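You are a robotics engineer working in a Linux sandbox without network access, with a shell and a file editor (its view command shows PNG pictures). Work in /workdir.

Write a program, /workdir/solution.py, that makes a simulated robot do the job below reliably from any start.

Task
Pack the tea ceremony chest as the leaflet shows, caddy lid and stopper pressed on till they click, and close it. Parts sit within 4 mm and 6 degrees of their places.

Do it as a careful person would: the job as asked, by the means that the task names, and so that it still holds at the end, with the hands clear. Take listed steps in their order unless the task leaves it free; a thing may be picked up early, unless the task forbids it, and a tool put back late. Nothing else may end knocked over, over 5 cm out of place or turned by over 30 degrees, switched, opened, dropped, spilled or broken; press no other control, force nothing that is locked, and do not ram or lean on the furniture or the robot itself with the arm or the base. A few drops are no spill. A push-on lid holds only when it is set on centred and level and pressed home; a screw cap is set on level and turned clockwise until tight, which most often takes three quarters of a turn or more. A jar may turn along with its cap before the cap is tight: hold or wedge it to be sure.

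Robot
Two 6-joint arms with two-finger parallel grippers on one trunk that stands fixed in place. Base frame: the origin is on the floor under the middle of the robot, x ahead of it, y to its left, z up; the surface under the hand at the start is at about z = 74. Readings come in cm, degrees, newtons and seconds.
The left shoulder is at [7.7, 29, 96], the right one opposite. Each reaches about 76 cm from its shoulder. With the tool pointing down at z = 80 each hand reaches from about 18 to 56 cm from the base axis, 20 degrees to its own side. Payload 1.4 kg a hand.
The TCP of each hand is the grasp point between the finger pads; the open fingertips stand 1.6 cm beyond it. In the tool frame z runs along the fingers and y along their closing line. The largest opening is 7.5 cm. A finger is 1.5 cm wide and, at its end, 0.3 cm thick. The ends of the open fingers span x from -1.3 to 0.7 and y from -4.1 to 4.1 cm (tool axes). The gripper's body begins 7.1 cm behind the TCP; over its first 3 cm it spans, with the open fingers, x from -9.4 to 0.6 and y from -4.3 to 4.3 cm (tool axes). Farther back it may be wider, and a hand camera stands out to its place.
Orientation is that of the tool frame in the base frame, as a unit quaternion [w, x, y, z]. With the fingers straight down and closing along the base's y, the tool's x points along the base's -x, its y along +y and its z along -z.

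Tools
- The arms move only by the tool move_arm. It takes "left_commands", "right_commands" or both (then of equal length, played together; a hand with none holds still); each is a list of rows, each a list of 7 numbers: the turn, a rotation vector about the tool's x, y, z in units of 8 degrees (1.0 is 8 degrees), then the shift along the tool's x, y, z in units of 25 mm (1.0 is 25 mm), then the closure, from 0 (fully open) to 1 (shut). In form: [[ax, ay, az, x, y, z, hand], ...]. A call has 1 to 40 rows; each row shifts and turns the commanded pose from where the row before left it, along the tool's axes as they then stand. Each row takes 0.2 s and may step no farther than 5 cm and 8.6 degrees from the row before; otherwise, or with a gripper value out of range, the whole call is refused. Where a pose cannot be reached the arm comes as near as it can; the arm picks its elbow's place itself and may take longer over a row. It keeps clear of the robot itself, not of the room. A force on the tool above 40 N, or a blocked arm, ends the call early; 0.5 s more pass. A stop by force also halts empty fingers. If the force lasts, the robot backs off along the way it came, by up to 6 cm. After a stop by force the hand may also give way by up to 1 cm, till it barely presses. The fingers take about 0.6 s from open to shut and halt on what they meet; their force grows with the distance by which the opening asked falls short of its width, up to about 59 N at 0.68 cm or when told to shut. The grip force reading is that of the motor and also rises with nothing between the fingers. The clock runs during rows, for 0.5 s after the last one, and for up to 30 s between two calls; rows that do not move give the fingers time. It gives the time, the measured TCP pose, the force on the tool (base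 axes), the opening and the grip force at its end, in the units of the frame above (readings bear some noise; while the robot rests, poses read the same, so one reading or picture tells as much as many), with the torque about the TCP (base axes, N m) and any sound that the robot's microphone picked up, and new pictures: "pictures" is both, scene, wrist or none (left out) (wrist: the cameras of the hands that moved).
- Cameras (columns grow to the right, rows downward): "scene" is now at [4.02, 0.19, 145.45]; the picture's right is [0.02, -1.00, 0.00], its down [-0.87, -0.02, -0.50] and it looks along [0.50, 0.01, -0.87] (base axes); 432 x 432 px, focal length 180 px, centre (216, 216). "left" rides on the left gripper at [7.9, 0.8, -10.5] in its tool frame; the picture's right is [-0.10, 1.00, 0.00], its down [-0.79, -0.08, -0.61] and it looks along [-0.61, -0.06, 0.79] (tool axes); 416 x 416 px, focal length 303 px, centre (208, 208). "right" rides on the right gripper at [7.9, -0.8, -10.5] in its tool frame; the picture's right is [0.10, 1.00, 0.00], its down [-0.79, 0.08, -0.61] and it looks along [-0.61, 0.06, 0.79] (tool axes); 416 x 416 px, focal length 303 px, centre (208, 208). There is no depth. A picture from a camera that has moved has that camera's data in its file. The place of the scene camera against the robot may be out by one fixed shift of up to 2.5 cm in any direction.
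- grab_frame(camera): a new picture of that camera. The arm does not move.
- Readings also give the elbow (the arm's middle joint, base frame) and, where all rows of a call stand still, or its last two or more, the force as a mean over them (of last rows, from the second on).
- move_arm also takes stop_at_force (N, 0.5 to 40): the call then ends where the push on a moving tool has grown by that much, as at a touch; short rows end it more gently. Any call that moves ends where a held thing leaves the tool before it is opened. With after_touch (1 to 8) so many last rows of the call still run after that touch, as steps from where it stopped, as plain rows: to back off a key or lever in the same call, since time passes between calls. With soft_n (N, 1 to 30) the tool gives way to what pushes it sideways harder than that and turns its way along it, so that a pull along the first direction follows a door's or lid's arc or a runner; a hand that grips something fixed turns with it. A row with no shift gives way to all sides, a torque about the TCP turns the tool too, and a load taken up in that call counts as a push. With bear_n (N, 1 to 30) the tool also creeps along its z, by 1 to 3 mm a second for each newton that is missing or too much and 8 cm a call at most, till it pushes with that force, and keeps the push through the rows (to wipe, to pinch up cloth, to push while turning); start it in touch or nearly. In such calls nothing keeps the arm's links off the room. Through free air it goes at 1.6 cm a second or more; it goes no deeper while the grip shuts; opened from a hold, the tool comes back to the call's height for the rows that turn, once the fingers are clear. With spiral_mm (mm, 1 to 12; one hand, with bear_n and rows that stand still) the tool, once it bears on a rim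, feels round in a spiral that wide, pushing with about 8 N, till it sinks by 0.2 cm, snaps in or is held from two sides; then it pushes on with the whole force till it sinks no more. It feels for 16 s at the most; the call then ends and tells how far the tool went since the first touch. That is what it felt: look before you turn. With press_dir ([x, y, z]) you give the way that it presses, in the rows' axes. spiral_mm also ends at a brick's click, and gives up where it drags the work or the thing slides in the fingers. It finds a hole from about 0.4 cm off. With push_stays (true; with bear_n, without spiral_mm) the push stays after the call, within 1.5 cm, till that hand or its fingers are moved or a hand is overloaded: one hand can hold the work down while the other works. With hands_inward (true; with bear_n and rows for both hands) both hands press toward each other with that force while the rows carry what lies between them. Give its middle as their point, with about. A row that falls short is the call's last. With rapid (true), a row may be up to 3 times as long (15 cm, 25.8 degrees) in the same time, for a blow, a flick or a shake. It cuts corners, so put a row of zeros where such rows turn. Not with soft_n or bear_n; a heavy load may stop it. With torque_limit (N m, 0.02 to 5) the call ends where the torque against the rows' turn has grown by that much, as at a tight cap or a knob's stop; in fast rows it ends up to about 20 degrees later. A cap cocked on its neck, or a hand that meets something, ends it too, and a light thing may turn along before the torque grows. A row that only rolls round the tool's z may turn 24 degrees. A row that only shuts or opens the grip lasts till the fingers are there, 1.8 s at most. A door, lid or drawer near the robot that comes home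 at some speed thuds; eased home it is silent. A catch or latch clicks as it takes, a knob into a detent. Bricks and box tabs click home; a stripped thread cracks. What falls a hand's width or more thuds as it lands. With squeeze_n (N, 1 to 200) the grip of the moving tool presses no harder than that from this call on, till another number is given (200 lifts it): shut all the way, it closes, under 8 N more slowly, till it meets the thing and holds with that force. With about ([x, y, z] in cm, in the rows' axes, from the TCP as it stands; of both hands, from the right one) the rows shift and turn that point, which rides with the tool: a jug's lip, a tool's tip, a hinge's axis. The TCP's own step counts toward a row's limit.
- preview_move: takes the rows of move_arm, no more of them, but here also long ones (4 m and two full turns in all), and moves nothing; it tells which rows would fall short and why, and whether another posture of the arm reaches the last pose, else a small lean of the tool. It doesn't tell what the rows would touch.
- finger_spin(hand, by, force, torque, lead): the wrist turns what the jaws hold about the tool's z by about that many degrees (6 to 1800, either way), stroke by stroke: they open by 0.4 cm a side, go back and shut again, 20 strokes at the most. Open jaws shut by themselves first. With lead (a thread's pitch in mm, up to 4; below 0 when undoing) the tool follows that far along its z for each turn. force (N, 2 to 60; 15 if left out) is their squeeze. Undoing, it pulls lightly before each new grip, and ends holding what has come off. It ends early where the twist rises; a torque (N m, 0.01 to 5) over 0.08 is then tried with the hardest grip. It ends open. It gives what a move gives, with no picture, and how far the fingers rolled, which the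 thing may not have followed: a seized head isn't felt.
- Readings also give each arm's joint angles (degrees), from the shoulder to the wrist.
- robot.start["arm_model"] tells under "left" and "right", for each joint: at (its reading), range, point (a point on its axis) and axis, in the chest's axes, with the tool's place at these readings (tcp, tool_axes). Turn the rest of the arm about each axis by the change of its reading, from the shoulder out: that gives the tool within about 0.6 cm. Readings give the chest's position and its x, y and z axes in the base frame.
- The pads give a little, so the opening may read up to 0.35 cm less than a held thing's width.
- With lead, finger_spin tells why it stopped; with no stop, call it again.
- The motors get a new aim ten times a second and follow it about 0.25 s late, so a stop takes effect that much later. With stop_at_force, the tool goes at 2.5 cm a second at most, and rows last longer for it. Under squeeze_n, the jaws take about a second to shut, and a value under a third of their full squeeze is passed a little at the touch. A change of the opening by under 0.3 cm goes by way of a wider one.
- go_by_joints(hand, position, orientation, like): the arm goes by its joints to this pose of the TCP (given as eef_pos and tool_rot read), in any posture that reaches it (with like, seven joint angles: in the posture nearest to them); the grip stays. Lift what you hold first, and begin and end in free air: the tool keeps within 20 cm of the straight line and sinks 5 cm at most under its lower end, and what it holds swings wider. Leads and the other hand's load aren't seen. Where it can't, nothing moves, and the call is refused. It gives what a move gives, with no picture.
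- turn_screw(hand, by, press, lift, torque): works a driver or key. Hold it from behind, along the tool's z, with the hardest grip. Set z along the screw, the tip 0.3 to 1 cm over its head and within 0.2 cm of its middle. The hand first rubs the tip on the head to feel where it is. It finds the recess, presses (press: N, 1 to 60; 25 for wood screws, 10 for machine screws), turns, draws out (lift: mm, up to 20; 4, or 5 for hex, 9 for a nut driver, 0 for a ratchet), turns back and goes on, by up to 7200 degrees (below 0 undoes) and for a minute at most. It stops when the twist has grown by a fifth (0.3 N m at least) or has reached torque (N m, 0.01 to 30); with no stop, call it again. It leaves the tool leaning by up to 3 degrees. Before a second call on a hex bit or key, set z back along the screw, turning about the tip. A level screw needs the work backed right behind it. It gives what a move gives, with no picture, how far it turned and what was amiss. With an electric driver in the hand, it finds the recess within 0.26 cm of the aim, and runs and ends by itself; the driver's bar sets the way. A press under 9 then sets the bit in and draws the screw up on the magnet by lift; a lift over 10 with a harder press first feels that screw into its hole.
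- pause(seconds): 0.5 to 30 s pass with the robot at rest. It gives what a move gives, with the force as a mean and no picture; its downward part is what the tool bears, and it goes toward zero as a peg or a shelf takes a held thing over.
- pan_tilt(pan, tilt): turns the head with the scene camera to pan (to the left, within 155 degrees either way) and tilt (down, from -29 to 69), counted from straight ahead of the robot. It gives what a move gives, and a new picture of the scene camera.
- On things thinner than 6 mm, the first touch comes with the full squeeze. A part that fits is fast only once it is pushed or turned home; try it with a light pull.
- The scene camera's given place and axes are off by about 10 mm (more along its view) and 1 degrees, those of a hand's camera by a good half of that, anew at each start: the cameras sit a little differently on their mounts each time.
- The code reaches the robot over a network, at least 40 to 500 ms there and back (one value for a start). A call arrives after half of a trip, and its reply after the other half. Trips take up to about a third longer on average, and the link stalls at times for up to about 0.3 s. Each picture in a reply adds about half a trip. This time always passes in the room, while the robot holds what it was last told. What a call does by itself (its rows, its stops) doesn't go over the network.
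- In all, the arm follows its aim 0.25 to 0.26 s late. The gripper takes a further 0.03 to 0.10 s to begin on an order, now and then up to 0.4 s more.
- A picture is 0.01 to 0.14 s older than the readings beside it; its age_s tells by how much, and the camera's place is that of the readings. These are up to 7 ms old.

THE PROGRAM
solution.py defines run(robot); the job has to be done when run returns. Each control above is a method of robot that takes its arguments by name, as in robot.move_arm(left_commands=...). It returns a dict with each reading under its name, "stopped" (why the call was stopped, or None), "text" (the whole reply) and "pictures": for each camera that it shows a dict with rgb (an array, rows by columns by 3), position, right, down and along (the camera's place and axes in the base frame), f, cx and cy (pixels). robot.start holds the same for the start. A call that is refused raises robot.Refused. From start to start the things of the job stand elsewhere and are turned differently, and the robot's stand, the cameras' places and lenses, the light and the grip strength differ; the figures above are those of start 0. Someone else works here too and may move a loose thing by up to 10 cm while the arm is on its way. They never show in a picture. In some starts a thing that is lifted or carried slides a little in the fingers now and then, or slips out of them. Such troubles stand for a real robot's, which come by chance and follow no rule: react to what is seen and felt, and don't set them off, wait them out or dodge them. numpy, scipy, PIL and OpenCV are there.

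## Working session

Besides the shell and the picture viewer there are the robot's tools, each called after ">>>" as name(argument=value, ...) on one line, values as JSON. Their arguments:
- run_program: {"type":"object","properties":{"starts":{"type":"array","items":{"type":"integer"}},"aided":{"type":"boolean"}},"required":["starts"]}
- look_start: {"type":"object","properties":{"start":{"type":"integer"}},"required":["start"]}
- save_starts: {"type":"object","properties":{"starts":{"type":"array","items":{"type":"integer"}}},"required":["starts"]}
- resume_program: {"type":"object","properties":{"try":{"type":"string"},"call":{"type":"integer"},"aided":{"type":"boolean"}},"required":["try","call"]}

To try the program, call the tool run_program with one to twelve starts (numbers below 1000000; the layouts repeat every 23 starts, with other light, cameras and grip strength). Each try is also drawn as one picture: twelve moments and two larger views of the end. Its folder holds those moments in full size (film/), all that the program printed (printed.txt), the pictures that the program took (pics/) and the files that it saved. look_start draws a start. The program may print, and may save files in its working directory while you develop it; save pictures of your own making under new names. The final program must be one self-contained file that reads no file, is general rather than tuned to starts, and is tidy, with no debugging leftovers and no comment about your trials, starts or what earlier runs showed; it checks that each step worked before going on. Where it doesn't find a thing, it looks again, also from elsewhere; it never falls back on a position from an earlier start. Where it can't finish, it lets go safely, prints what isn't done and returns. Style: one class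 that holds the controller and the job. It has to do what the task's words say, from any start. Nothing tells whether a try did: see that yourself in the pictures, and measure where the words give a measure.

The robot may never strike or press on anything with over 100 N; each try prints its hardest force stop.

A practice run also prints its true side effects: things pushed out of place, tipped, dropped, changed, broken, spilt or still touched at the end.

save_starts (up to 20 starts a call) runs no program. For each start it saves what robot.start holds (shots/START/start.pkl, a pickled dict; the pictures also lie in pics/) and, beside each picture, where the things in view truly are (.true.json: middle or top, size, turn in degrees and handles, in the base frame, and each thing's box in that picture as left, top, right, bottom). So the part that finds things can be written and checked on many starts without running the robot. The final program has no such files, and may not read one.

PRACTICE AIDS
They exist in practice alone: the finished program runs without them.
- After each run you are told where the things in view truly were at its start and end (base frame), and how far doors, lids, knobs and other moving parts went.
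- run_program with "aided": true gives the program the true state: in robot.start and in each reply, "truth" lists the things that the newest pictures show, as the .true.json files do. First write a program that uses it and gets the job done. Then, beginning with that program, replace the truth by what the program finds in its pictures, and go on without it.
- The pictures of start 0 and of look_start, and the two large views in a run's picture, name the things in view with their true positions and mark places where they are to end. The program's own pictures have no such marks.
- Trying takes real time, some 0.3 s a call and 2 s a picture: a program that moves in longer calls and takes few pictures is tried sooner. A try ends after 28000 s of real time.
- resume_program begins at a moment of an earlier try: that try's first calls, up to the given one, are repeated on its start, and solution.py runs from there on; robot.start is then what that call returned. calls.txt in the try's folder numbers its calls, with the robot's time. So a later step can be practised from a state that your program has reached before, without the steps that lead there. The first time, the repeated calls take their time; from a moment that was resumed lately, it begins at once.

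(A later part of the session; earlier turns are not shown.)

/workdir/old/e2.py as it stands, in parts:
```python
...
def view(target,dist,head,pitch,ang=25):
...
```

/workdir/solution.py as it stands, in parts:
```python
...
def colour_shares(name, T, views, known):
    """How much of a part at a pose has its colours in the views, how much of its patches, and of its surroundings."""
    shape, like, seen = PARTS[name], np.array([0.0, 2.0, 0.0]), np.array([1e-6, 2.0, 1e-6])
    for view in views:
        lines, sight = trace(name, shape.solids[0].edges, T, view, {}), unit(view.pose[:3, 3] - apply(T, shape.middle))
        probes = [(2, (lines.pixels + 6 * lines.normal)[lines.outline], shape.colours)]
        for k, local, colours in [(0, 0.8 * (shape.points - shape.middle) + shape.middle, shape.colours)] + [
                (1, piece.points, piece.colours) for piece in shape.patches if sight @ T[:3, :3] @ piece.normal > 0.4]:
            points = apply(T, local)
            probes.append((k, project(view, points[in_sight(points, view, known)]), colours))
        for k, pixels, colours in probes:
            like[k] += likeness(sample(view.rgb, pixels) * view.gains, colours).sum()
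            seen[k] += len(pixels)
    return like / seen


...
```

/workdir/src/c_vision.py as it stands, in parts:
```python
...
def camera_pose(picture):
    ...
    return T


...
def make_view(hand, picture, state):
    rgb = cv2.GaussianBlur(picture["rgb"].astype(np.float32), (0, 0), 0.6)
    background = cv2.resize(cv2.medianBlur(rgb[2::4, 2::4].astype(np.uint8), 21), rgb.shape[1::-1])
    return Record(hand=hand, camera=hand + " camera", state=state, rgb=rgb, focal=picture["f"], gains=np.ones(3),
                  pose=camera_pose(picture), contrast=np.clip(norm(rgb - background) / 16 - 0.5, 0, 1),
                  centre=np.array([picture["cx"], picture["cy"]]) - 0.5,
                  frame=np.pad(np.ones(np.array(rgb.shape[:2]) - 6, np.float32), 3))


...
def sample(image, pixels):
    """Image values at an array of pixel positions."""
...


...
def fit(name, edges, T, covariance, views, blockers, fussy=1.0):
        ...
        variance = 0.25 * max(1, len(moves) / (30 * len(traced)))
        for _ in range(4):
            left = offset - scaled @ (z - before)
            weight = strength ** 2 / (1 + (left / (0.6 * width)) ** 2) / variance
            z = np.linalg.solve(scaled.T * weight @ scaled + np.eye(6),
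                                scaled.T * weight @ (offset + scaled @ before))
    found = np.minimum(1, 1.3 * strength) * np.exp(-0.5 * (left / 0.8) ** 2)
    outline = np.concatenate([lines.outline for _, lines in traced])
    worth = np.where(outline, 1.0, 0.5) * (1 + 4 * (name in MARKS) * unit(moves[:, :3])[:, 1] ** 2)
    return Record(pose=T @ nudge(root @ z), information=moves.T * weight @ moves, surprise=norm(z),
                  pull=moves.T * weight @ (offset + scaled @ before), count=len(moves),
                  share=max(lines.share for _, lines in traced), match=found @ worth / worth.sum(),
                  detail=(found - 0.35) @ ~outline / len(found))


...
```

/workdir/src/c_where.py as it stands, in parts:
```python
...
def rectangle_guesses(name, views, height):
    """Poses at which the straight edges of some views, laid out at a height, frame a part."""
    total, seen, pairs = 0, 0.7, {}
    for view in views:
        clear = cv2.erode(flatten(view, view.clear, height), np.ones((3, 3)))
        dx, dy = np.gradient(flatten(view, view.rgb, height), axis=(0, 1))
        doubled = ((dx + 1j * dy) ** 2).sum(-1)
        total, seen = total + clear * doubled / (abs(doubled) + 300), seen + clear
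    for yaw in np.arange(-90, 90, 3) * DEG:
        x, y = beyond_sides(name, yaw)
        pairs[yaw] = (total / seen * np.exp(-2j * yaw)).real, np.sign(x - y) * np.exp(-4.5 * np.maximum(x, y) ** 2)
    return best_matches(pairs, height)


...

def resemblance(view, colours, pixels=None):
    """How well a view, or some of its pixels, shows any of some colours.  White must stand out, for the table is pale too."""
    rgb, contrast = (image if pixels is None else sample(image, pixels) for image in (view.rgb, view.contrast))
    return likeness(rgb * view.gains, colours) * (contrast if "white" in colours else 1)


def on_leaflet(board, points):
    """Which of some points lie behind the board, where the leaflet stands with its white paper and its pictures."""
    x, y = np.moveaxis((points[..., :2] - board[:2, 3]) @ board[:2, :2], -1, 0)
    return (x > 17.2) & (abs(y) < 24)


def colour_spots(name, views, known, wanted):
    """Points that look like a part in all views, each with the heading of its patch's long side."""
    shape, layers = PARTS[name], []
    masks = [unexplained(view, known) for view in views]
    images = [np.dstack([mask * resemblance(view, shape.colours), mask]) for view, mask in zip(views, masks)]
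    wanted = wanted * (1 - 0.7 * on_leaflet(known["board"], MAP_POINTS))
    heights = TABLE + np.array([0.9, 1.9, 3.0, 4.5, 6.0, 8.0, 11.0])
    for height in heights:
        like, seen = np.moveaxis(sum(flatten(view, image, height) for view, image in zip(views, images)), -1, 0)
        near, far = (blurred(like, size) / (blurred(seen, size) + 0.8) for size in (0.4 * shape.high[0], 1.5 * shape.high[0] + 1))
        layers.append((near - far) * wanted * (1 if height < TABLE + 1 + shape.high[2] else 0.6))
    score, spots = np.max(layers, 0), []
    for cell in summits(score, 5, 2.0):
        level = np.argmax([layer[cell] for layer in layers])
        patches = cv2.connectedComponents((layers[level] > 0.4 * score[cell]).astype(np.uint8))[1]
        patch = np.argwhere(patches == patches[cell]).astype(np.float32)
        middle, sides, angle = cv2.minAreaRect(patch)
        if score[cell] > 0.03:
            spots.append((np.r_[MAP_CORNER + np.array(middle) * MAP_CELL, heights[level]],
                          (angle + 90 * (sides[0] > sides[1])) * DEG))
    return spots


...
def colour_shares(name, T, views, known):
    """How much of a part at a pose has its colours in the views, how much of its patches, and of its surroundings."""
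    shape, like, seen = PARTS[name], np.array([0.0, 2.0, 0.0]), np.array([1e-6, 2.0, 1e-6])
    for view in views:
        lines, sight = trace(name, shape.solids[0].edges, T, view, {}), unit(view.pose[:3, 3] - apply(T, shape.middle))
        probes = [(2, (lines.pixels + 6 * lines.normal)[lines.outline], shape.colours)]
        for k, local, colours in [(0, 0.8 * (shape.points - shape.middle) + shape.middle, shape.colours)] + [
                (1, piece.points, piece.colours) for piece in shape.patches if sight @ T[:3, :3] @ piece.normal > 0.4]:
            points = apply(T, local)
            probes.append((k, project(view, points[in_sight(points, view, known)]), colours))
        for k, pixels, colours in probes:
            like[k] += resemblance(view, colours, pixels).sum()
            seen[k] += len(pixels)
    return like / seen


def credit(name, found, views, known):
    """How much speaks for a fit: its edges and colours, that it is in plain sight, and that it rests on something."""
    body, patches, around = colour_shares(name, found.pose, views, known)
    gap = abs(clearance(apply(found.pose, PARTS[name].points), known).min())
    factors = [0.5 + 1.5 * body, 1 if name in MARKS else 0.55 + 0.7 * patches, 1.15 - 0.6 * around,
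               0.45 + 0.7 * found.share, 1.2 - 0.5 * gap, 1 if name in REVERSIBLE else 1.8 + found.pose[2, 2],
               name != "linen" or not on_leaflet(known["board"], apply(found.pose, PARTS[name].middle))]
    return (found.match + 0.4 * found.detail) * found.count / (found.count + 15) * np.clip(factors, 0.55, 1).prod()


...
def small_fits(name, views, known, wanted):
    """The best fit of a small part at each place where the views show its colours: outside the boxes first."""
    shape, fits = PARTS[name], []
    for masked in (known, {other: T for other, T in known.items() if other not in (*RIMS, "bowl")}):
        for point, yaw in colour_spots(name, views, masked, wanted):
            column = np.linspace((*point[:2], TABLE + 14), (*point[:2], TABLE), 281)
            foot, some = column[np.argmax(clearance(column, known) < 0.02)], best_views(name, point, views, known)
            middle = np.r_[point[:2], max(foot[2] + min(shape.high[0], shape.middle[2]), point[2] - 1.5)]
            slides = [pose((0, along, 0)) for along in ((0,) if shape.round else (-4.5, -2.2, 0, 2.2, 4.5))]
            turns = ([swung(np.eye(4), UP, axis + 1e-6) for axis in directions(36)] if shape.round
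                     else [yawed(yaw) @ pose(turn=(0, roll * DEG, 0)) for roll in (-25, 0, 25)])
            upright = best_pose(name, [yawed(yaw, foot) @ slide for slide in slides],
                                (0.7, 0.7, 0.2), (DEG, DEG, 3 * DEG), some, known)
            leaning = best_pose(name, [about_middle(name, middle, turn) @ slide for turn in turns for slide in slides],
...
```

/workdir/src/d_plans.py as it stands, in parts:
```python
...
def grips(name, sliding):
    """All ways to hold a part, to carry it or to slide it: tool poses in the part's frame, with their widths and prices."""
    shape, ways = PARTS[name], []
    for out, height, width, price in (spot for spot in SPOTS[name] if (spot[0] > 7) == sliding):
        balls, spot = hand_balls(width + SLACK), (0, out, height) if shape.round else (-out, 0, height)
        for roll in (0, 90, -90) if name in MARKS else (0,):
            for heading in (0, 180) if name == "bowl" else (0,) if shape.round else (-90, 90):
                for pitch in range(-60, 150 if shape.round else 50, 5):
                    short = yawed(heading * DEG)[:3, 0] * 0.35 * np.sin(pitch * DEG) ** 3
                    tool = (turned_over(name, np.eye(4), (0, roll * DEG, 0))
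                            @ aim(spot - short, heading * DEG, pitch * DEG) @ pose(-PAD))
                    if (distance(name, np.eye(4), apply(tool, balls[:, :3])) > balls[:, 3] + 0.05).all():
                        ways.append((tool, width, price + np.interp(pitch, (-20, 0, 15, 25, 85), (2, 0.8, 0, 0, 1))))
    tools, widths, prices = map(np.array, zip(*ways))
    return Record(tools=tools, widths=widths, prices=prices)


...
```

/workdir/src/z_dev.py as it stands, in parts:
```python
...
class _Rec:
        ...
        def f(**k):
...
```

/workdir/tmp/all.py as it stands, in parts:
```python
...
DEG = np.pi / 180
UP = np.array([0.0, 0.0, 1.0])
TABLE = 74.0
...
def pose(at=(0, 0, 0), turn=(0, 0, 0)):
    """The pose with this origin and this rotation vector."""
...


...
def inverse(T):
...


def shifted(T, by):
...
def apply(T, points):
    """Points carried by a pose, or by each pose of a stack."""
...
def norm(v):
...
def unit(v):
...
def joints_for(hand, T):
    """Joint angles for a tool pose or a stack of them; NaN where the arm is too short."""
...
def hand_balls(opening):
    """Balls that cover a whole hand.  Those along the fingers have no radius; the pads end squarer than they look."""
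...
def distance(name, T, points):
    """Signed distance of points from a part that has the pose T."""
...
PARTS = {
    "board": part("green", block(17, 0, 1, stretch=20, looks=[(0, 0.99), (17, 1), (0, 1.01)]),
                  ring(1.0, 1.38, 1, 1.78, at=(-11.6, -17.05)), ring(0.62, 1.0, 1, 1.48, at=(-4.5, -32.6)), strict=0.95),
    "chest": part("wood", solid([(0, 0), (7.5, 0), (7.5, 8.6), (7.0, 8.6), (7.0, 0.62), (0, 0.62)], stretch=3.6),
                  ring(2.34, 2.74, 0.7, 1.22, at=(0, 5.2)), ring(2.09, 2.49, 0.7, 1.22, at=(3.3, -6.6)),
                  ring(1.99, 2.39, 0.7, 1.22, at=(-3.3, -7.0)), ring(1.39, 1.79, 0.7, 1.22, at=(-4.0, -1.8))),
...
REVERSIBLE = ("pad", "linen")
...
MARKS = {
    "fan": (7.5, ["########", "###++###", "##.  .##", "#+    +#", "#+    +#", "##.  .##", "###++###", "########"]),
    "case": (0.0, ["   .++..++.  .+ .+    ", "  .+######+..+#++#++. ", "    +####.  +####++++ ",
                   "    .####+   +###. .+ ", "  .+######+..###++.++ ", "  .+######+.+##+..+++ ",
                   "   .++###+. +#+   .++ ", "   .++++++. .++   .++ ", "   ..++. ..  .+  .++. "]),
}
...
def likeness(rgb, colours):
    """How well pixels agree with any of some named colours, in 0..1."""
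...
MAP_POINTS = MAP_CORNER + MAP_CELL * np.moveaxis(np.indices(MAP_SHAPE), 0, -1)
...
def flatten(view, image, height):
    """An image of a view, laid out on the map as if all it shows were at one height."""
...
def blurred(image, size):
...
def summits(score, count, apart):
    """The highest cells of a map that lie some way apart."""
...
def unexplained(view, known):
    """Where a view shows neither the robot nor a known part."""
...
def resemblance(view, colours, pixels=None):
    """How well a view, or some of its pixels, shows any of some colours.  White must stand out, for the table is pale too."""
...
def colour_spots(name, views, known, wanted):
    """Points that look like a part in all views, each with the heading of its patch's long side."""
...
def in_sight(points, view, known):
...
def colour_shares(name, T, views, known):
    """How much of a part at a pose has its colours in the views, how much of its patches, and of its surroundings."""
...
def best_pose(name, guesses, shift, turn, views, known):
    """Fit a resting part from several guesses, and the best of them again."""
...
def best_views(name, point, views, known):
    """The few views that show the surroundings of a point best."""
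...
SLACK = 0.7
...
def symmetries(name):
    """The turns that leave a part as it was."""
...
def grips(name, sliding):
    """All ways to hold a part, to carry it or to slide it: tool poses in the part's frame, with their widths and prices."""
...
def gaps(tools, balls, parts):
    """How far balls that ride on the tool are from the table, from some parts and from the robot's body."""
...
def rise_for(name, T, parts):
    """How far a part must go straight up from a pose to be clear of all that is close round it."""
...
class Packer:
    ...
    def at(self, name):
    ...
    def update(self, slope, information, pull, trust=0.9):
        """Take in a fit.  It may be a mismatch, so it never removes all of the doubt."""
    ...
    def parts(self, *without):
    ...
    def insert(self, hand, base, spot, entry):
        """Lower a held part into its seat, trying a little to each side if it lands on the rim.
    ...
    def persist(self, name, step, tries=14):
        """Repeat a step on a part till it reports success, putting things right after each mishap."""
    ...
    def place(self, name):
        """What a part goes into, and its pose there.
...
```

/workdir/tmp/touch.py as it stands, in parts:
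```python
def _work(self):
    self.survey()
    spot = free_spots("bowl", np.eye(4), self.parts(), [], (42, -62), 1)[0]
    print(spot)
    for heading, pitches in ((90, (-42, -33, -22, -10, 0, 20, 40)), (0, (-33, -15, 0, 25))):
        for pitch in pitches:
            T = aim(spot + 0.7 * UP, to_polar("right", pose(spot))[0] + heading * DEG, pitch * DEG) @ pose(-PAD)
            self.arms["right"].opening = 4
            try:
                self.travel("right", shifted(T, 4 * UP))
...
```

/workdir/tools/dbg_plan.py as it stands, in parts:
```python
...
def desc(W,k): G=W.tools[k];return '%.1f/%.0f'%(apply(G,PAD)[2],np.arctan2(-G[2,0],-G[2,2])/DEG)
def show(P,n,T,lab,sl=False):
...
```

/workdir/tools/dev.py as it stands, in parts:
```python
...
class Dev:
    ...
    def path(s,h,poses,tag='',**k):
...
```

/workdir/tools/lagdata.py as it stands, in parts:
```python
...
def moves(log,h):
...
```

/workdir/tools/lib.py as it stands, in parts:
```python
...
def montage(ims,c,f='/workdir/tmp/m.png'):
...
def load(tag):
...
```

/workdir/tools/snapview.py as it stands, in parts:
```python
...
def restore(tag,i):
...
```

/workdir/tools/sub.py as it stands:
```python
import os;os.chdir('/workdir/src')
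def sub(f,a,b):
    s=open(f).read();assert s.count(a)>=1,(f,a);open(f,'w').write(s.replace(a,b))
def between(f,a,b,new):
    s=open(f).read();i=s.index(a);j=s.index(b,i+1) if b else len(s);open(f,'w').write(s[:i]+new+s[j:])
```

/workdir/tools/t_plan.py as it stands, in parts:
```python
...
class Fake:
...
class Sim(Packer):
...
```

```bash
cd /workdir/tools && rm -f ../tmp/m.png; cat > ../tmp/q.py <<'E'
import sys;sys.path.insert(0,'/workdir/tools')
from lib import *
V,known,c=pickle.load(open(f'/workdir/tmp/lin16.pkl','rb'))
for v in V: v.contrast=make_view(v.hand,dict(rgb=v.rgb,f=1,cx=0,cy=0,position=[0]*3,right=[1,0,0],down=[0,1,0],along=[0,0,1]),None).contrast
wanted=(abs(MAP_POINTS-known['board'][:2,3]-(5,0))<(28,62)).all(-1)
print([p.round() for p,y in colour_spots('linen',V,known,wanted)])
some=best_views('linen',c,V,known);f=best_pose('linen',[pose([*c[:2],74])],(.7,.7,.2),(DEG,DEG,3*DEG),some,known)[0];print(f.score,f.match,colour_shares('linen',f.pose,some,known))
ims=[]
for v in [v for v in V if v.hand=='right' and v.i in (0,7,8,12,14)]:
    ims.append(cv2.resize(np.vstack([v.rgb[...,::-1],np.dstack([255*resemblance(v,['white'])*unexplained(v,known)]*3)]).clip(0,255).astype(np.uint8),None,fx=.75,fy=.75))
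montage(ims,5)
E
python ../tmp/q.py
```

```text
[array([ 58., -42.,  75.]), array([ 42., -48.,  75.]), array([ 58., -42.,  75.]), array([ 67., -32.,  75.]), array([ 42., -42.,  75.])]
0.637453196249103 0.7190290426095187 [0.78 1.   0.39]
```

View /workdir/tmp/m.png

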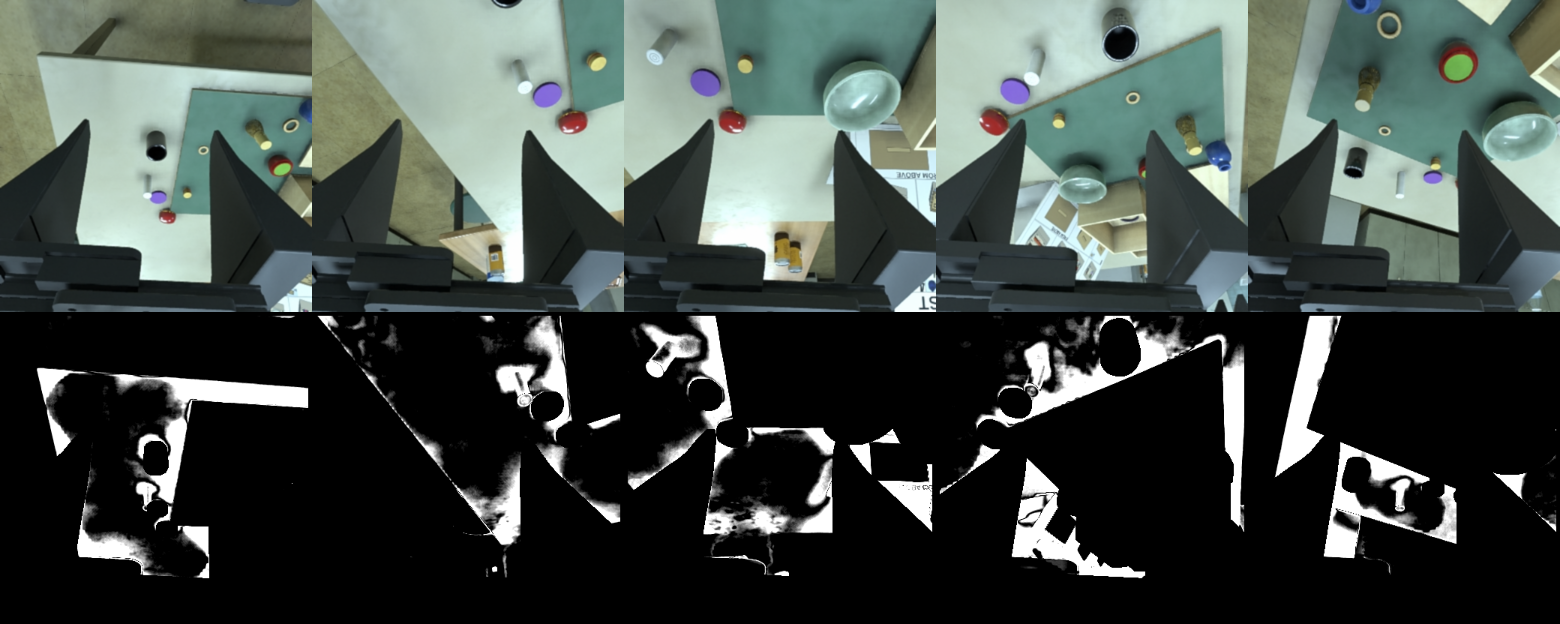

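```bash
cd /workdir/src && PYTHONPATH=../tools python - <<'E'
from sub import *
sub('c_vision.py','''    background = cv2.resize(cv2.medianBlur(rgb[2::4, 2::4].astype(np.uint8), 21), rgb.shape[1::-1])
''','')
sub('c_vision.py','''                  pose=camera_pose(picture), contrast=np.clip(norm(rgb - background) / 16 - 0.5, 0, 1),
                  centre=np.array([picture["cx"], picture["cy"]]) - 0.5,
''','''                  pose=camera_pose(picture), centre=np.array([picture["cx"], picture["cy"]]) - 0.5,
''')
sub('c_vision.py','''    worth = np.where(outline, 1.0, 0.5) * (1 + 4 * (name in MARKS) * unit(moves[:, :3])[:, 1] ** 2)
''','''    worth = np.where(outline, 1.0, 0.5) * (1 + unit(moves[:, :3]) ** 2 @ (0, 4 * (name in MARKS), 2 * (name == "linen")))
''')
between('c_where.py','def resemblance(','def on_leaflet(','''def faint_edges(view, like):
    """Where a view shows a sharp edge that has the wanted colours on both sides, as of white linen on the pale table."""
    fine, coarse = (cv2.GaussianBlur(view.rgb, (0, 0), size) for size in (1.0, 2.0))
    return cv2.dilate(cv2.erode(like, np.ones((9, 9))) * np.clip(norm(fine - coarse) / 2.5 - 0.8, 0, 1), np.ones((5, 5)))


''')
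sub('c_where.py','def colour_spots(name, views, known, wanted):','def colour_spots(name, views, known, wanted, faint):')
sub('c_where.py','''    masks = [unexplained(view, known) for view in views]
    images = [np.dstack([mask * resemblance(view, shape.colours), mask]) for view, mask in zip(views, masks)]
''','''    for view in views:
        mask, like = unexplained(view, known), likeness(view.rgb * view.gains, shape.colours)
        images.append(np.dstack([mask * (faint_edges(view, mask * like) if faint else like), mask]))
''')
sub('c_where.py','    shape, layers = PARTS[name], []\n','    shape, images, layers = PARTS[name], [], []\n')
sub('c_where.py','resemblance(view, colours, pixels).sum()','likeness(sample(view.rgb, pixels) * view.gains, colours).sum()')
sub('c_where.py','1.15 - 0.6 * around,','1.15 - (0.25 if name == "linen" else 0.6) * around,')
sub('c_where.py','''        for point, yaw in colour_spots(name, views, masked, wanted):
''','''        spots = colour_spots(name, views, masked, wanted, False)
        for point, yaw in spots + (colour_spots(name, views, masked, wanted, True) if name == "linen" else []):
''')
E
grep -n "def on_leaflet" -B3 -A3 c_where.py | head -12
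cd ../tools; sed -i '/v.contrast=/d; s/sp=colour_spots(.linen.,V,known,wanted);/sp=colour_spots("linen",V,known,wanted,0)+colour_spots("linen",V,known,wanted,1);/' t_lin.py;  timeout 570 python t_lin.py 16 3 14 17 20 1 22 21 15 19
```

```text
83-    return cv2.dilate(cv2.erode(like, np.ones((9, 9))) * np.clip(norm(fine - coarse) / 2.5 - 0.8, 0, 1), np.ones((5, 5)))
84-
85-
86:def on_leaflet(board, points):
87-    """Which of some points lie behind the board, where the leaflet stands with its white paper and its pictures."""
88-    x, y = np.moveaxis((points[..., :2] - board[:2, 3]) @ board[:2, :2], -1, 0)
89-    return (x > 17.2) & (abs(y) < 24)
16 [ 54. -46.  77.] .......... | 0.27 0.13 0.32 0.23 0.25 0.14 0.29 0.13 0.15 0.26 0.23 0.33 0.13 0.23 0.25 0.14 0.13 0.15 0.05 0.24
3 [ 25. -30.  77.] T.....T... | 0.74* 0.30 0.37 0.29 0.38 0.34 0.74* 0.19 0.24 0.23
14 [ 40. -49.  77.] T....T.... | 0.66* 0.21 0.30 0.35 0.25 0.66* 0.15 0.31 0.26 0.26
17 [ 34. -34.  75.] TT....TT.. | 0.63* 0.62* 0.48 0.37 0.13 0.46 0.63* 0.62* 0.12 0.11
20 [ 51. -43.  75.] TT...T.... | 0.55* 0.58* 0.09 0.23 0.17 0.56* 0.19 0.34 0.18 0.15
1 [ 32. -32.  78.] T....T.... | 0.77* 0.42 0.15 0.26 0.29 0.77* 0.18 0.32 0.45 0.36
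22 [ 65. -10.  78.] .T........ | 0.54 0.82* 0.29 0.24 0.29 0.52 0.24 0.27 0.18 0.17
21 [ 61. -22.  78.] .T........ | 0.28 0.72* 0.28 0.31 0.24 0.18 0.30 0.27 0.17 0.24
15 [ 62. -18.  78.] ..T....... | 0.35 0.25 0.65* 0.24 0.39 0.34 0.23 0.39 0.16 0.07
19 [ 44. -17.  78.] T......T.. | 0.79* 0.41 0.17 0.30 0.04 0.35 0.20 0.77* 0.33 0.36
```

```bash
cd /workdir/tools && rm -f ../tmp/m.png; cat > ../tmp/q.py <<'E'
import sys;sys.path.insert(0,'/workdir/tools')
from lib import *
V,known,c=pickle.load(open(f'/workdir/tmp/lin16.pkl','rb'))
wanted=(abs(MAP_POINTS-known['board'][:2,3]-(5,0))<(28,62)).all(-1)
print([p.round() for p,y in colour_spots('linen',V,known,wanted,1)])
ims=[]
for v in [v for v in V if v.hand=='right' and v.i in (0,7,8,12,14)]:
    m=unexplained(v,known);l=likeness(v.rgb*v.gains,['white'])
    ims.append(cv2.resize(np.vstack([np.dstack([255*l*m]*3),np.dstack([255*faint_edges(v,m*l)*m]*3)]).clip(0,255).astype(np.uint8),None,fx=.75,fy=.75))
montage(ims,5)
E
python ../tmp/q.py
```

```text
[array([ 42., -49.,  75.]), array([ 66., -16.,  77.]), array([ 73., -50.,  80.]), array([ 76., -51.,  78.]), array([74., 21., 78.])]
```

View /workdir/tmp/m.png

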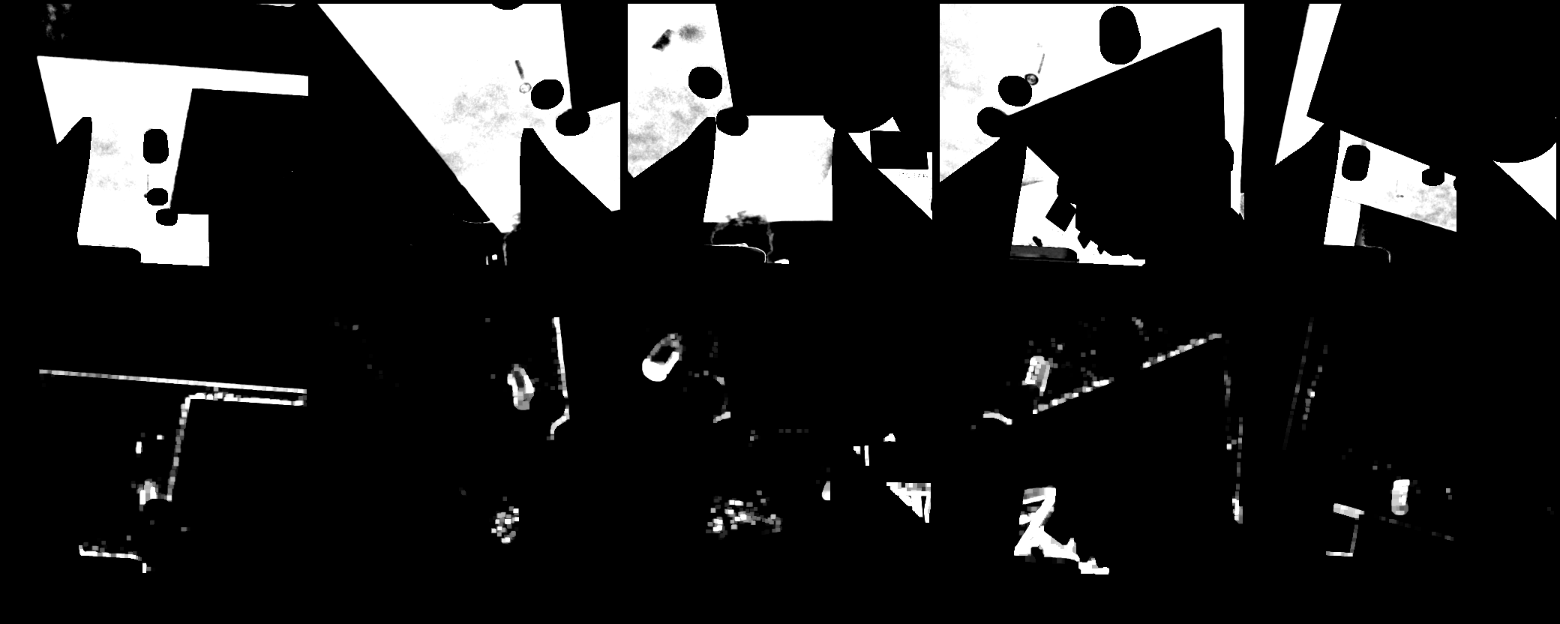

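```bash
cd /workdir/tools && rm -f ../tmp/m.png; cat > ../tmp/q.py <<'E'
import sys;sys.path.insert(0,'/workdir/tools')
from lib import *
import lib
V,known,c=pickle.load(open(f'/workdir/tmp/lin16.pkl','rb'))
wanted=(abs(MAP_POINTS-known['board'][:2,3]-(5,0))<(28,62)).all(-1)
S=[];f=lib.summits;lib.summits=lambda s,*a:(S.append(s),print([(MAP_POINTS[k].round(),round(float(s[k]),2)) for k in f(s,*a)]),f(s,*a))[2]
print([p.round() for p,y in colour_spots('linen',V,known,wanted,1)]);print(c,known['board'][:2,3],V[0].pose[:3,3],[(v.hand[0],v.i) for v in V if in_sight(c[None],v,known)[0]])
cv2.imwrite('/workdir/tmp/m.png',cv2.resize((S[0]/S[0].max()*255).clip(0).astype(np.uint8),None,fx=2,fy=2))
E
python ../tmp/q.py
```

```text
[(array([ 42., -49.]), 0.51), (array([ 66., -16.]), 0.46), (array([ 73., -50.]), 0.45), (array([ 75., -50.]), 0.43), (array([72., 21.]), 0.43)]
[array([ 42., -49.,  75.]), array([ 66., -16.,  77.]), array([ 73., -50.,  80.]), array([ 76., -51.,  78.]), array([74., 21., 78.])]
[ 54.01 -46.48  77.  ] [49.12 -2.98] [ 22.83  13.03 109.14] [('r', 0), ('l', 7), ('r', 7), ('l', 8), ('r', 8), ('l', 10), ('r', 12), ('r', 14)]
```

View /workdir/tmp/m.png

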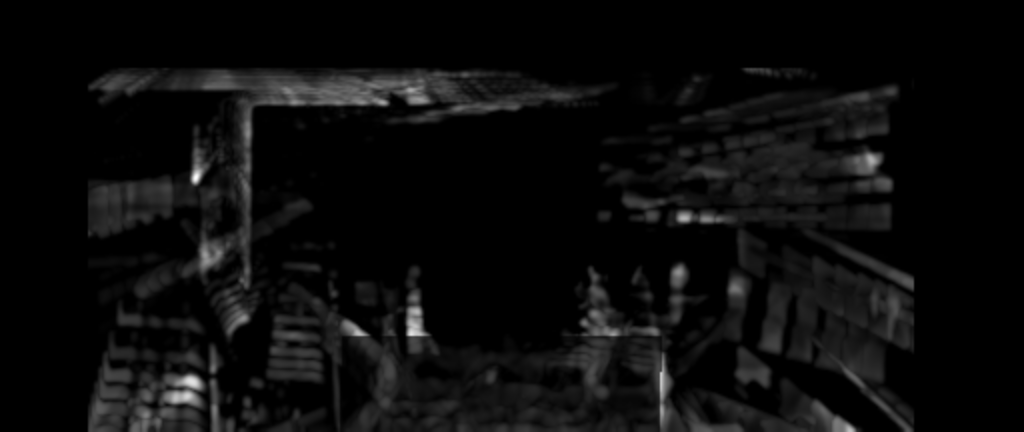

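```bash
cd /workdir/tools && cat > ../tmp/q.py <<'E'
import sys;sys.path.insert(0,'/workdir/tools')
from lib import *
def run(tag):
  V,known,c=pickle.load(open(f'/workdir/tmp/lin{tag}.pkl','rb'));o=[]
  wanted=(abs(MAP_POINTS-known['board'][:2,3]-(5,0))<(28,62)).all(-1)*(1-.7*on_leaflet(known['board'],MAP_POINTS))
  M=[unexplained(v,known) for v in V]
  for mode in range(3):
    I=[]
    for v,m in zip(V,M):
        fine,coarse=(cv2.GaussianBlur(v.rgb,(0,0),s) for s in (1.,2.));e=np.clip(norm(fine-coarse)/2.5-.8,0,1)
        if mode==0: l=cv2.erode(m*likeness(v.rgb*v.gains,['white']),np.ones((9,9)))
        else: l=cv2.erode(m*likeness(v.rgb*v.gains,['white','wood']),np.ones((9,9) if mode==1 else (13,13)))*cv2.dilate(likeness(fine*v.gains,['white']),np.ones((5,5)))
        I.append(np.dstack([m*cv2.dilate(l*e,np.ones((5,5))),m]))
    F=[np.array([flatten(v,i,TABLE+h) for v,i in zip(V,I)]) for h in (.9,1.9,3,4.5,6)]
    for prior,drop in ((.8,0),(5,0),(3,1)):
        L=[]
        for f in F:
            like,seen=f[...,0].sum(0)-drop*f[...,0].max(0),f[...,1].sum(0)
            near,far=(blurred(like,s)/(blurred(seen,s)+prior) for s in (.35,2.3));L.append((near-far)*wanted)
        s=np.max(L,0);k=summits(s,30,2.);r=[i for i,x in enumerate(k) if norm(MAP_POINTS[x]-c[:2])<3];o.append('%2d'%r[0] if r else ' -')
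    o.append('|')
  return tag+' '+' '.join(o)
from multiprocessing import Pool
for o in Pool(2).imap(run,'16 3 14 17 20'.split()): print(o)
E
python ../tmp/q.py
```

```text
16 14  5  3 |  4  0  0 |  3  0  0 |
3  1  3  5 |  0  0  2 |  0  0  2 |
14  0  0  0 |  0  0  0 |  0  0  0 |
17  1  1  1 |  0  0  0 |  0  0  0 |
20  0  0  0 |  0  0  0 |  0  0  0 |
```

```bash
cd /workdir/src && PYTHONPATH=../tools python - <<'E'
from sub import *
between('c_where.py','def faint_edges(','def on_leaflet(','''def faint_edges(view, mask):
    """Where a view shows a sharp edge that is pale on both sides, as of white linen on the table."""
    fine, coarse = (cv2.GaussianBlur(view.rgb, (0, 0), size) for size in (1.0, 2.0))
    pale = cv2.erode(mask * likeness(view.rgb * view.gains, ["white", "wood"]), np.ones((9, 9)))
    white = cv2.dilate(likeness(fine * view.gains, ["white"]), np.ones((5, 5)))
    return cv2.dilate(pale * white * np.clip(norm(fine - coarse) / 2.5 - 0.8, 0, 1), np.ones((5, 5)))


''')
sub('c_where.py','''        mask, like = unexplained(view, known), likeness(view.rgb * view.gains, shape.colours)
        images.append(np.dstack([mask * (faint_edges(view, mask * like) if faint else like), mask]))
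''','''        mask = unexplained(view, known)
        like = faint_edges(view, mask) if faint else likeness(view.rgb * view.gains, shape.colours)
        images.append(np.dstack([mask * like, mask]))
''')
sub('c_where.py','(blurred(seen, size) + 0.8) for size in (0.4 * shape.high[0], 1.5 * shape.high[0] + 1))','(blurred(seen, size) + (5 if faint else 0.8))\n                     for size in (0.4 * shape.high[0], 1.5 * shape.high[0] + 1))')
sub('c_where.py','summits(score, 5, 2.0)','summits(score, 3 if faint else 5, 2.0)')
sub('c_where.py','(0.25 if name == "linen" else 0.6)','(0.35 if name == "linen" else 0.6)')
E
cd ../tools; timeout 570 python t_lin.py 16 3 14 17 20 22
cat > ../tmp/q.py <<'E'
import sys;sys.path.insert(0,'/workdir/tools')
from dbg_plan import *
from snapview import restore
P=restore('028_start17',140);n='holder';b,sp=P.place(n);print(P.at(n)[:3,3],P.at(n)[:3,2])
show(P,n,P.at(n),'here');show(P,n,P.at(b)@sp,'goal')
print('near',{k:round(float(distance(k,T,apply(P.at(n),PARTS[n].points)).min()),1) for k,T in P.parts(n).items() if distance(k,T,apply(P.at(n),PARTS[n].points)).min()<8})
E
python ../tmp/q.py
```

```text
16 [ 54. -46.  77.] .....T.. | 0.27 0.12 0.32 0.23 0.24 0.59* 0.15 0.20
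3 [ 25. -30.  77.] T....T.. | 0.74* 0.30 0.37 0.29 0.38 0.71* 0.30 0.36
14 [ 40. -49.  77.] T....T.. | 0.65* 0.21 0.28 0.35 0.25 0.63* 0.17 0.25
17 [ 34. -34.  75.] TT...TT. | 0.63* 0.62* 0.48 0.34 0.13 0.62* 0.63* 0.27
20 [ 51. -43.  75.] TT...TT. | 0.55* 0.58* 0.09 0.23 0.17 0.55* 0.57* 0.25
22 [ 65. -10.  78.] .T...T.. | 0.54 0.82* 0.28 0.24 0.29 0.83* 0.38 0.21
[31.37 36.56 75.33] [-1.   -0.03 -0.03]
here L
here R
goal L 3.3/-5=2.7 3.3/0=1.2 3.3/5=0.9 3.3/10=0.9 3.3/15=1.2 3.3/20=1.6 3.3/35=3.3 2.4/-5=3.4 2.4/0=1.9 2.4/5=1.5 2.4/10=1.6 2.4/15=2.2
goal R 3.3/-10=3.5 3.3/-5=2.3 3.3/0=1.4 3.3/5=1.2 3.3/10=1.1 3.3/15=1.2 3.3/20=1.6 3.3/35=2.8 2.4/-5=3.0 2.4/0=2.0 2.4/5=1.8 2.4/10=1.8 2.4/15=2.2
near {'board': 0.2, 'fan': 4.7}
```

```bash
cd /workdir/tools && cat >> ../tmp/q.py <<'E'
W=grips(n,False);T=P.at(n);parts=P.parts(n);print('rise',rise_for(n,T,parts),P.at('left base')[:3,3],P.arms['left'].errors[0]/DEG)
for k in range(0,len(W.tools),2):
    tools=T@symmetries(n)@W.tools[k];t=tools[np.argmin(tools[:,2,2])]
    if t[2,2]>-.6: continue
    q=np.array([joints_for('left',inverse(P.at('left base'))@shifted(t,h*UP)) for h in (0,4.5)]);balls=hand_balls(W.widths[k]+SLACK)
    sp=gaps(t[None],balls,parts)[0]-.05*(-balls[:,2]).clip(0)
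    print(desc(W,k),(q/DEG).round().astype(int).tolist(),'%.2f'%sp.min(),balls[sp.argmin()])
E
python ../tmp/q.py | tail -28
```

```text
2.4/-60 [[-18, 9, 162, -21, 82, -14], [-18, -6, 158, -2, 82, -14]] -4.53 [  7.9   0.  -10.5   1.7]
2.4/-50 [[-21, 13, 171, -43, 78, -15], [-21, -9, 168, -18, 78, -15]] -5.28 [  7.9   0.  -10.5   1.7]
2.4/-40 [[-24, 31, 179, -79, 73, -15], [-24, -5, 178, -41, 73, -15]] -5.63 [  7.9   0.  -10.5   1.7]
2.4/40 [[-38, 93, 175, -133, 63, 155], [-37, 80, 184, -130, 63, 156]] -8.76 [ -4.4   0.  -16.6   3.4]
2.4/50 [[-33, 66, 180, -102, 71, 156], [-32, 24, 185, -65, 71, 156]] -6.97 [ -4.4   0.  -14.    3.4]
2.4/60 [[-28, 31, 178, -57, 77, 157], [-28, -5, 177, -21, 77, 157]] -5.37 [ -4.4   0.  -14.    3.4]
2.4/70 [[-24, 13, 171, -24, 83, 159], [-24, -9, 168, 2, 83, 160]] -3.42 [ -4.4   0.  -14.    3.4]
2.4/80 [[-20, 9, 162, -1, 87, 162], [-20, -6, 158, 17, 87, 162]] -1.92 [-9.1 -4.  -9.8  0.5]
2.4/90 [[-18, 11, 152, 15, 90, 164], [-18, 0, 149, 30, 90, 164]] -0.27 [-9.1 -4.  -9.8  0.5]
2.4/100 [[-15, 17, 142, 30, 92, 167], [-15, 8, 139, 42, 92, 167]] 0.76 [0.64 1.77 1.58 0.  ]
2.4/110 [[-14, 24, 131, 43, 94, 169], [-14, 17, 128, 54, 94, 169]] 0.65 [0.64 1.77 1.58 0.  ]
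2.4/120 [[-13, 33, 121, 55, 95, 171], [-13, 26, 118, 65, 95, 171]] 0.54 [0.64 1.77 1.58 0.  ]
2.4/130 [[-12, 42, 109, 68, 96, 173], [-12, 35, 108, 76, 96, 173]] 0.45 [0.64 1.77 1.58 0.  ]
2.4/140 [[-11, 51, 98, 80, 97, 174], [-11, 45, 97, 87, 97, 174]] -1.02 [  7.9   0.  -10.5   1.7]
1.1/-60 [[-17, 11, 159, -20, 83, -13], [-17, -3, 156, -3, 83, -13]] -3.23 [  7.9   0.  -10.5   1.7]
1.1/-50 [[-19, 14, 168, -42, 79, -14], [-19, -6, 166, -19, 79, -14]] -3.98 [  7.9   0.  -10.5   1.7]
1.1/-40 [[-22, 29, 176, -74, 74, -13], [-22, -2, 175, -42, 74, -13]] -4.33 [  7.9   0.  -10.5   1.7]
1.1/40 [[-33, 87, 174, -128, 66, 159], [-33, 70, 183, -119, 66, 159]] -8.71 [ -4.4   0.  -16.6   3.4]
1.1/50 [[-29, 59, 178, -95, 73, 158], [-29, 21, 182, -61, 73, 158]] -5.89 [ -4.4   0.  -16.6   3.4]
1.1/60 [[-25, 29, 176, -53, 78, 159], [-25, -2, 175, -22, 78, 159]] -4.08 [ -4.4   0.  -14.    3.4]
1.1/70 [[-22, 14, 168, -22, 83, 161], [-22, -6, 166, 1, 83, 161]] -2.12 [ -4.4   0.  -14.    3.4]
1.1/80 [[-19, 11, 159, -1, 87, 163], [-19, -3, 156, 17, 87, 163]] -0.62 [-9.1 -4.  -9.8  0.5]
1.1/90 [[-17, 13, 149, 16, 90, 165], [-17, 3, 146, 30, 90, 165]] 0.62 [0.64 1.65 1.58 0.  ]
1.1/100 [[-15, 19, 139, 31, 92, 167], [-15, 10, 136, 43, 92, 167]] 0.70 [0.71 1.65 1.   0.  ]
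1.1/110 [[-13, 26, 128, 44, 94, 169], [-13, 19, 125, 55, 94, 169]] 0.69 [0.64 1.77 1.58 0.  ]
1.1/120 [[-12, 35, 117, 57, 95, 171], [-12, 28, 115, 66, 95, 171]] 0.59 [0.64 1.77 1.58 0.  ]
1.1/130 [[-11, 44, 106, 70, 96, 173], [-11, 37, 104, 78, 96, 173]] 0.50 [0.64 1.77 1.58 0.  ]
1.1/140 [[-11, 53, 94, 82, 97, 175], [-11, 47, 93, 89, 97, 175]] -1.73 [  7.9   0.  -10.5   1.7]
```

```bash
cd /workdir/src && PYTHONPATH=../tools python - <<'E'
from sub import *
sub('d_plans.py','''    shape, ways = PARTS[name], []
    for out,''','''    shape, ways = PARTS[name], []
    pitches = list(range(-60, 150 if shape.round else 50, 5))
    if shape.round and name not in ("bowl", *REVERSIBLE):
        pitches += [*range(-180, -60, 10), *range(150, 180, 10)]
    for out,''')
sub('d_plans.py','for pitch in range(-60, 150 if shape.round else 50, 5):','for pitch in pitches:')
E
cd ../tools; cat t_plan.py; cat > ../tmp/q.py <<'E'
import sys;sys.path.insert(0,'/workdir/tools')
from dbg_plan import *
from snapview import restore
Q=restore('028_start17',140);P=Sim(Fake());vars(P).update({k:v for k,v in vars(Q).items() if k not in ('troubles',)});P.out=[];P.rng=np.random.default_rng(0);P.missing=set();t=time.time()
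P.persist('holder',P.pack,6);print(P.out,time.time()-t)
E
python ../tmp/q.py
```

```text
from lib import *
import lib,layouts,io,contextlib
class Fake:
    class Refused(Exception): pass
    def __init__(s): s.start=pickle.load(open('/workdir/shots/0/start.pkl','rb'))
def world(s):
    tr={SH[n]:t for n,t in layouts.truth(s).items() if n in SH};W={};b=tr['board']
    if 'holder' not in tr: tr['holder']=dict(centre=[64,25,76],tilt=0,yaw=0,foot_top_z=[74])
    if 'tube' not in tr: tr['tube']=dict(centre=[57.1,-27.5,77],tilt=0,yaw=0,foot_top_z=[75])
    for n in PARTS:
        t=tr[n];T=tpose(n,t)
        if t['tilt']:
            if not PARTS[n].round: c=[about_middle(n,A(t['centre']),yawed((t['yaw']+90)*DEG)@pose(turn=t['tilt']*DEG*A([np.sin(a),np.cos(a),0]))) for a in np.arange(0,360,3)*DEG]
            elif t['tilt']>60: c=[about_middle(n,A(t['centre']),yawed((t['yaw']%180-90)*DEG)@pose(turn=(0,t['tilt']*DEG,0)))]
            else: c=[about_middle(n,A(t['centre']),yawed(a)@pose(turn=(0,t['tilt']*DEG,0))) for a in np.arange(0,360,10)*DEG]
            T=max(c,key=lambda T:clearance(apply(T,PARTS[n].points),{'board':W['board']}).min())
        W[n]=T
    return W
class Sim(Packer):
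    rows=0;worst=(9,'')
    def survey(s):
        for h in SIDE: s.anchor(h);s.put(h+' base',pose((s.rng.normal()*.9,0,0))@s.at(h+' base'));s.arms[h].errors[0]=s.rng.normal(size=6)*STRAIN_DOUBT[0]
        for n,T in s.W.items(): s.put(n,T,None if n=='board' else 'board')
    def anchor(s,h): s.arms[h].lost=False
    def look(s,*h): s.rows+=3*len(h);return []
    def confirm(s,*a): return True
    def press_on(s,n): s.clicks+=1;return True
    def insert(s,h,b,spot,e): s.line(h,s.tool_for(s.held(h),b,spot))
    def search(s,n): s.missing.discard(n);n in MARKS or s.out.append('SEARCH')
    def rake(s,n):
        s.out.append('RAKE');s.quiet=1;Packer.rake(s,n);s.quiet=0;T=s.at(n);s.put(n,shifted(T,-5*unit((T[:3,3]-shoulder('right'))*[1,1,0])),'board');return False
    quiet=0
    def follow(s,paths,free=True,rest=0,**o):
        for h,p in paths.items():
            s.rows+=len(p)+5;n=s.held(h)
            T=A([s.at(h+' base')@forward(h,q+(strains(h,q,np.zeros(6))*s.arms[h].errors[:4]).sum(0))[0] for q in p]);g=gaps(T,hand_balls(s.state.opening[h]),s.parts(n)).min()
            if g<-.12 and not s.quiet: s.out.append('HIT%.1f'%g)
            if n and not s.quiet:
                g=clearance(apply(T@s.nodes[n].local,PARTS[n].points),s.parts(n,*s.contents(n))).min()
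                if g<-.2: s.out.append('PHIT%.1f'%g)
            a=s.arm_gap(h,p[::2])
            if a<2: s.out.append('ARM%.1f'%a)
            s.state.q[h]=p[-1];s.state.strains[h]=strains(h,p[-1],np.zeros(6))
            if not n: s.state.opening[h]=s.arms[h].opening
    def send(s,c,**o): s.rows+=6;return {}
    def set_opening(s,h,o): s.rows+=10;s.arms[h].opening=o;s.state.opening[h]=o or s.w
    def pick(s,n,plan):
        s.w=plan.width;G=plan.tool;T=s.at(n)@G
        s.out.append('%s%s:%.1f/%.0f'%(plan.hand[0].upper(),n[:4],apply(G,PAD)[2],np.arctan2(-G[2,0],-G[2,2])/DEG)+('' if plan.last else '>'));return Packer.pick(s,n,plan)
    def watch(s,*a,**k):
        r=Packer.watch(s,*a,**k)
        if not r: s.out.append('NOWATCH')
        return r
def one(a):
    a,*flip=str(a).split(':');a=int(a);P=Sim(Fake());P.W=world(a%23)
    for n in flip: T=P.W[n];P.W[n]=turned_over(n,T,(np.pi,0,0))
    P.rng=np.random.default_rng(a);P.out=[];t=time.time();lib.print=lambda *x:P.out.append('\n   !'+' '.join(map(str,x)))
    try: P.work()
    except Exception as e:
        import traceback;P.out.append('\n   FAIL '+(str(e) if isinstance(e,RuntimeError) else traceback.format_exc()[-700:]))
    o=[x for k,x in enumerate(P.out) if x not in P.out[max(0,k-3):k]]
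    if 'brief' in os.environ: o=[x for k,x in enumerate(o) if ':' not in x or '>' in x or '!' in x or 'FAIL' in x or (k+1<len(o) and ':' not in o[k+1])]
    return '%d chest%s sim%.0fs cpu%.0fs '%(a,P.at('chest')[:2,3].round(),P.rows*.2,time.time()-t)+' '.join(o)
if __name__=='__main__':
    from multiprocessing import Pool
    for o in Pool(2).imap(one,sys.argv[1:] or range(23)): print(o,flush=True)
['Lhold:2.4/-100>', 'Lhold:3.3/60>', 'Rhold:3.3/10'] 13.502663135528564
```

```bash
cd /workdir/tools && rm ../tmp/st*.pkl; (timeout 560 python t_fallen.py over tube,holder,jar,stopper,whisk,caddy 0 11 19 22 2>&1 | tail -20)
```

```text
22 holder [50. 18.] ax[-0.  0.] gap0.9 30s RAKE !the holder lies where no grip brings SEARCH
0 stopper [ 69. -29.] ax[ 0. -0.] gap4.7 29s RAKE SEARCH !the stopper lies where no grip bring
19 stopper [ 49. -13.] ax[-0. -0.] gap1.3 29s RAKE !the stopper lies where no grip bring SEARCH
11 caddy [ 65. -17.] ax[0. 0.] gap16.7 32s RAKE SEARCH !the caddy lies where no grip brings 
tube 3333 | holder 333X | jar 3332 | stopper X3X3 | whisk 3333 | caddy 2X23 |
```

```bash
cd /workdir/tools && (timeout 570 python t_fallen.py in tube,holder,jar,stopper,pad,whisk,linen,cap 0 11 19 22 2>&1 | tail -30)
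```

```text
0 stopper [45. -2.] ax[1.  0.1] gap-0.0 28s RAKE !the stopper lies where no grip bring SEARCH
19 stopper [39. -9.] ax[-0.3  1. ] gap0.0 29s RAKE !the stopper lies where no grip bring SEARCH
0 pad [44. -3.] ax[0. 0.] gap-0.1 8s RAKE !the pad lies where no grip brings it SEARCH
11 pad [43. -3.] ax[0. 0.] gap-0.1 8s RAKE !the pad lies where no grip brings it SEARCH
19 pad [44. -1.] ax[0. 0.] gap0.0 8s RAKE !the pad lies where no grip brings it SEARCH
0 whisk [42. -2.] ax[-0.9 -0.4] gap-0.1 41s RAKE !the whisk lies where no grip brings  SEARCH
11 whisk [41. -2.] ax[0.9 0.3] gap-0.1 42s RAKE !the whisk lies where no grip brings  SEARCH
19 whisk [42. -4.] ax[0.9 0.3] gap-0.1 39s RAKE !the whisk lies where no grip brings  SEARCH
22 whisk [41.  3.] ax[0.7 0.7] gap-0.1 30s RAKE !the whisk lies where no grip brings  SEARCH
0 linen [42. -4.] ax[0.9 0.5] gap0.0 43s RAKE !the linen lies where no grip brings  SEARCH
11 linen [42. -3.] ax[-0.9  0.3] gap0.0 42s RAKE !the linen lies where no grip brings  SEARCH
19 cap [42. -3.] ax[0. 0.] gap-0.1 7s RAKE !the cap lies where no grip brings it SEARCH
22 cap [43.  3.] ax[0. 0.] gap-0.1 6s RAKE !the cap lies where no grip brings it SEARCH
tube 2222 | holder 3333 | jar 2322 | stopper X2X2 | pad XXX1 | whisk XXXX | linen XX23 | cap 11XX |
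```

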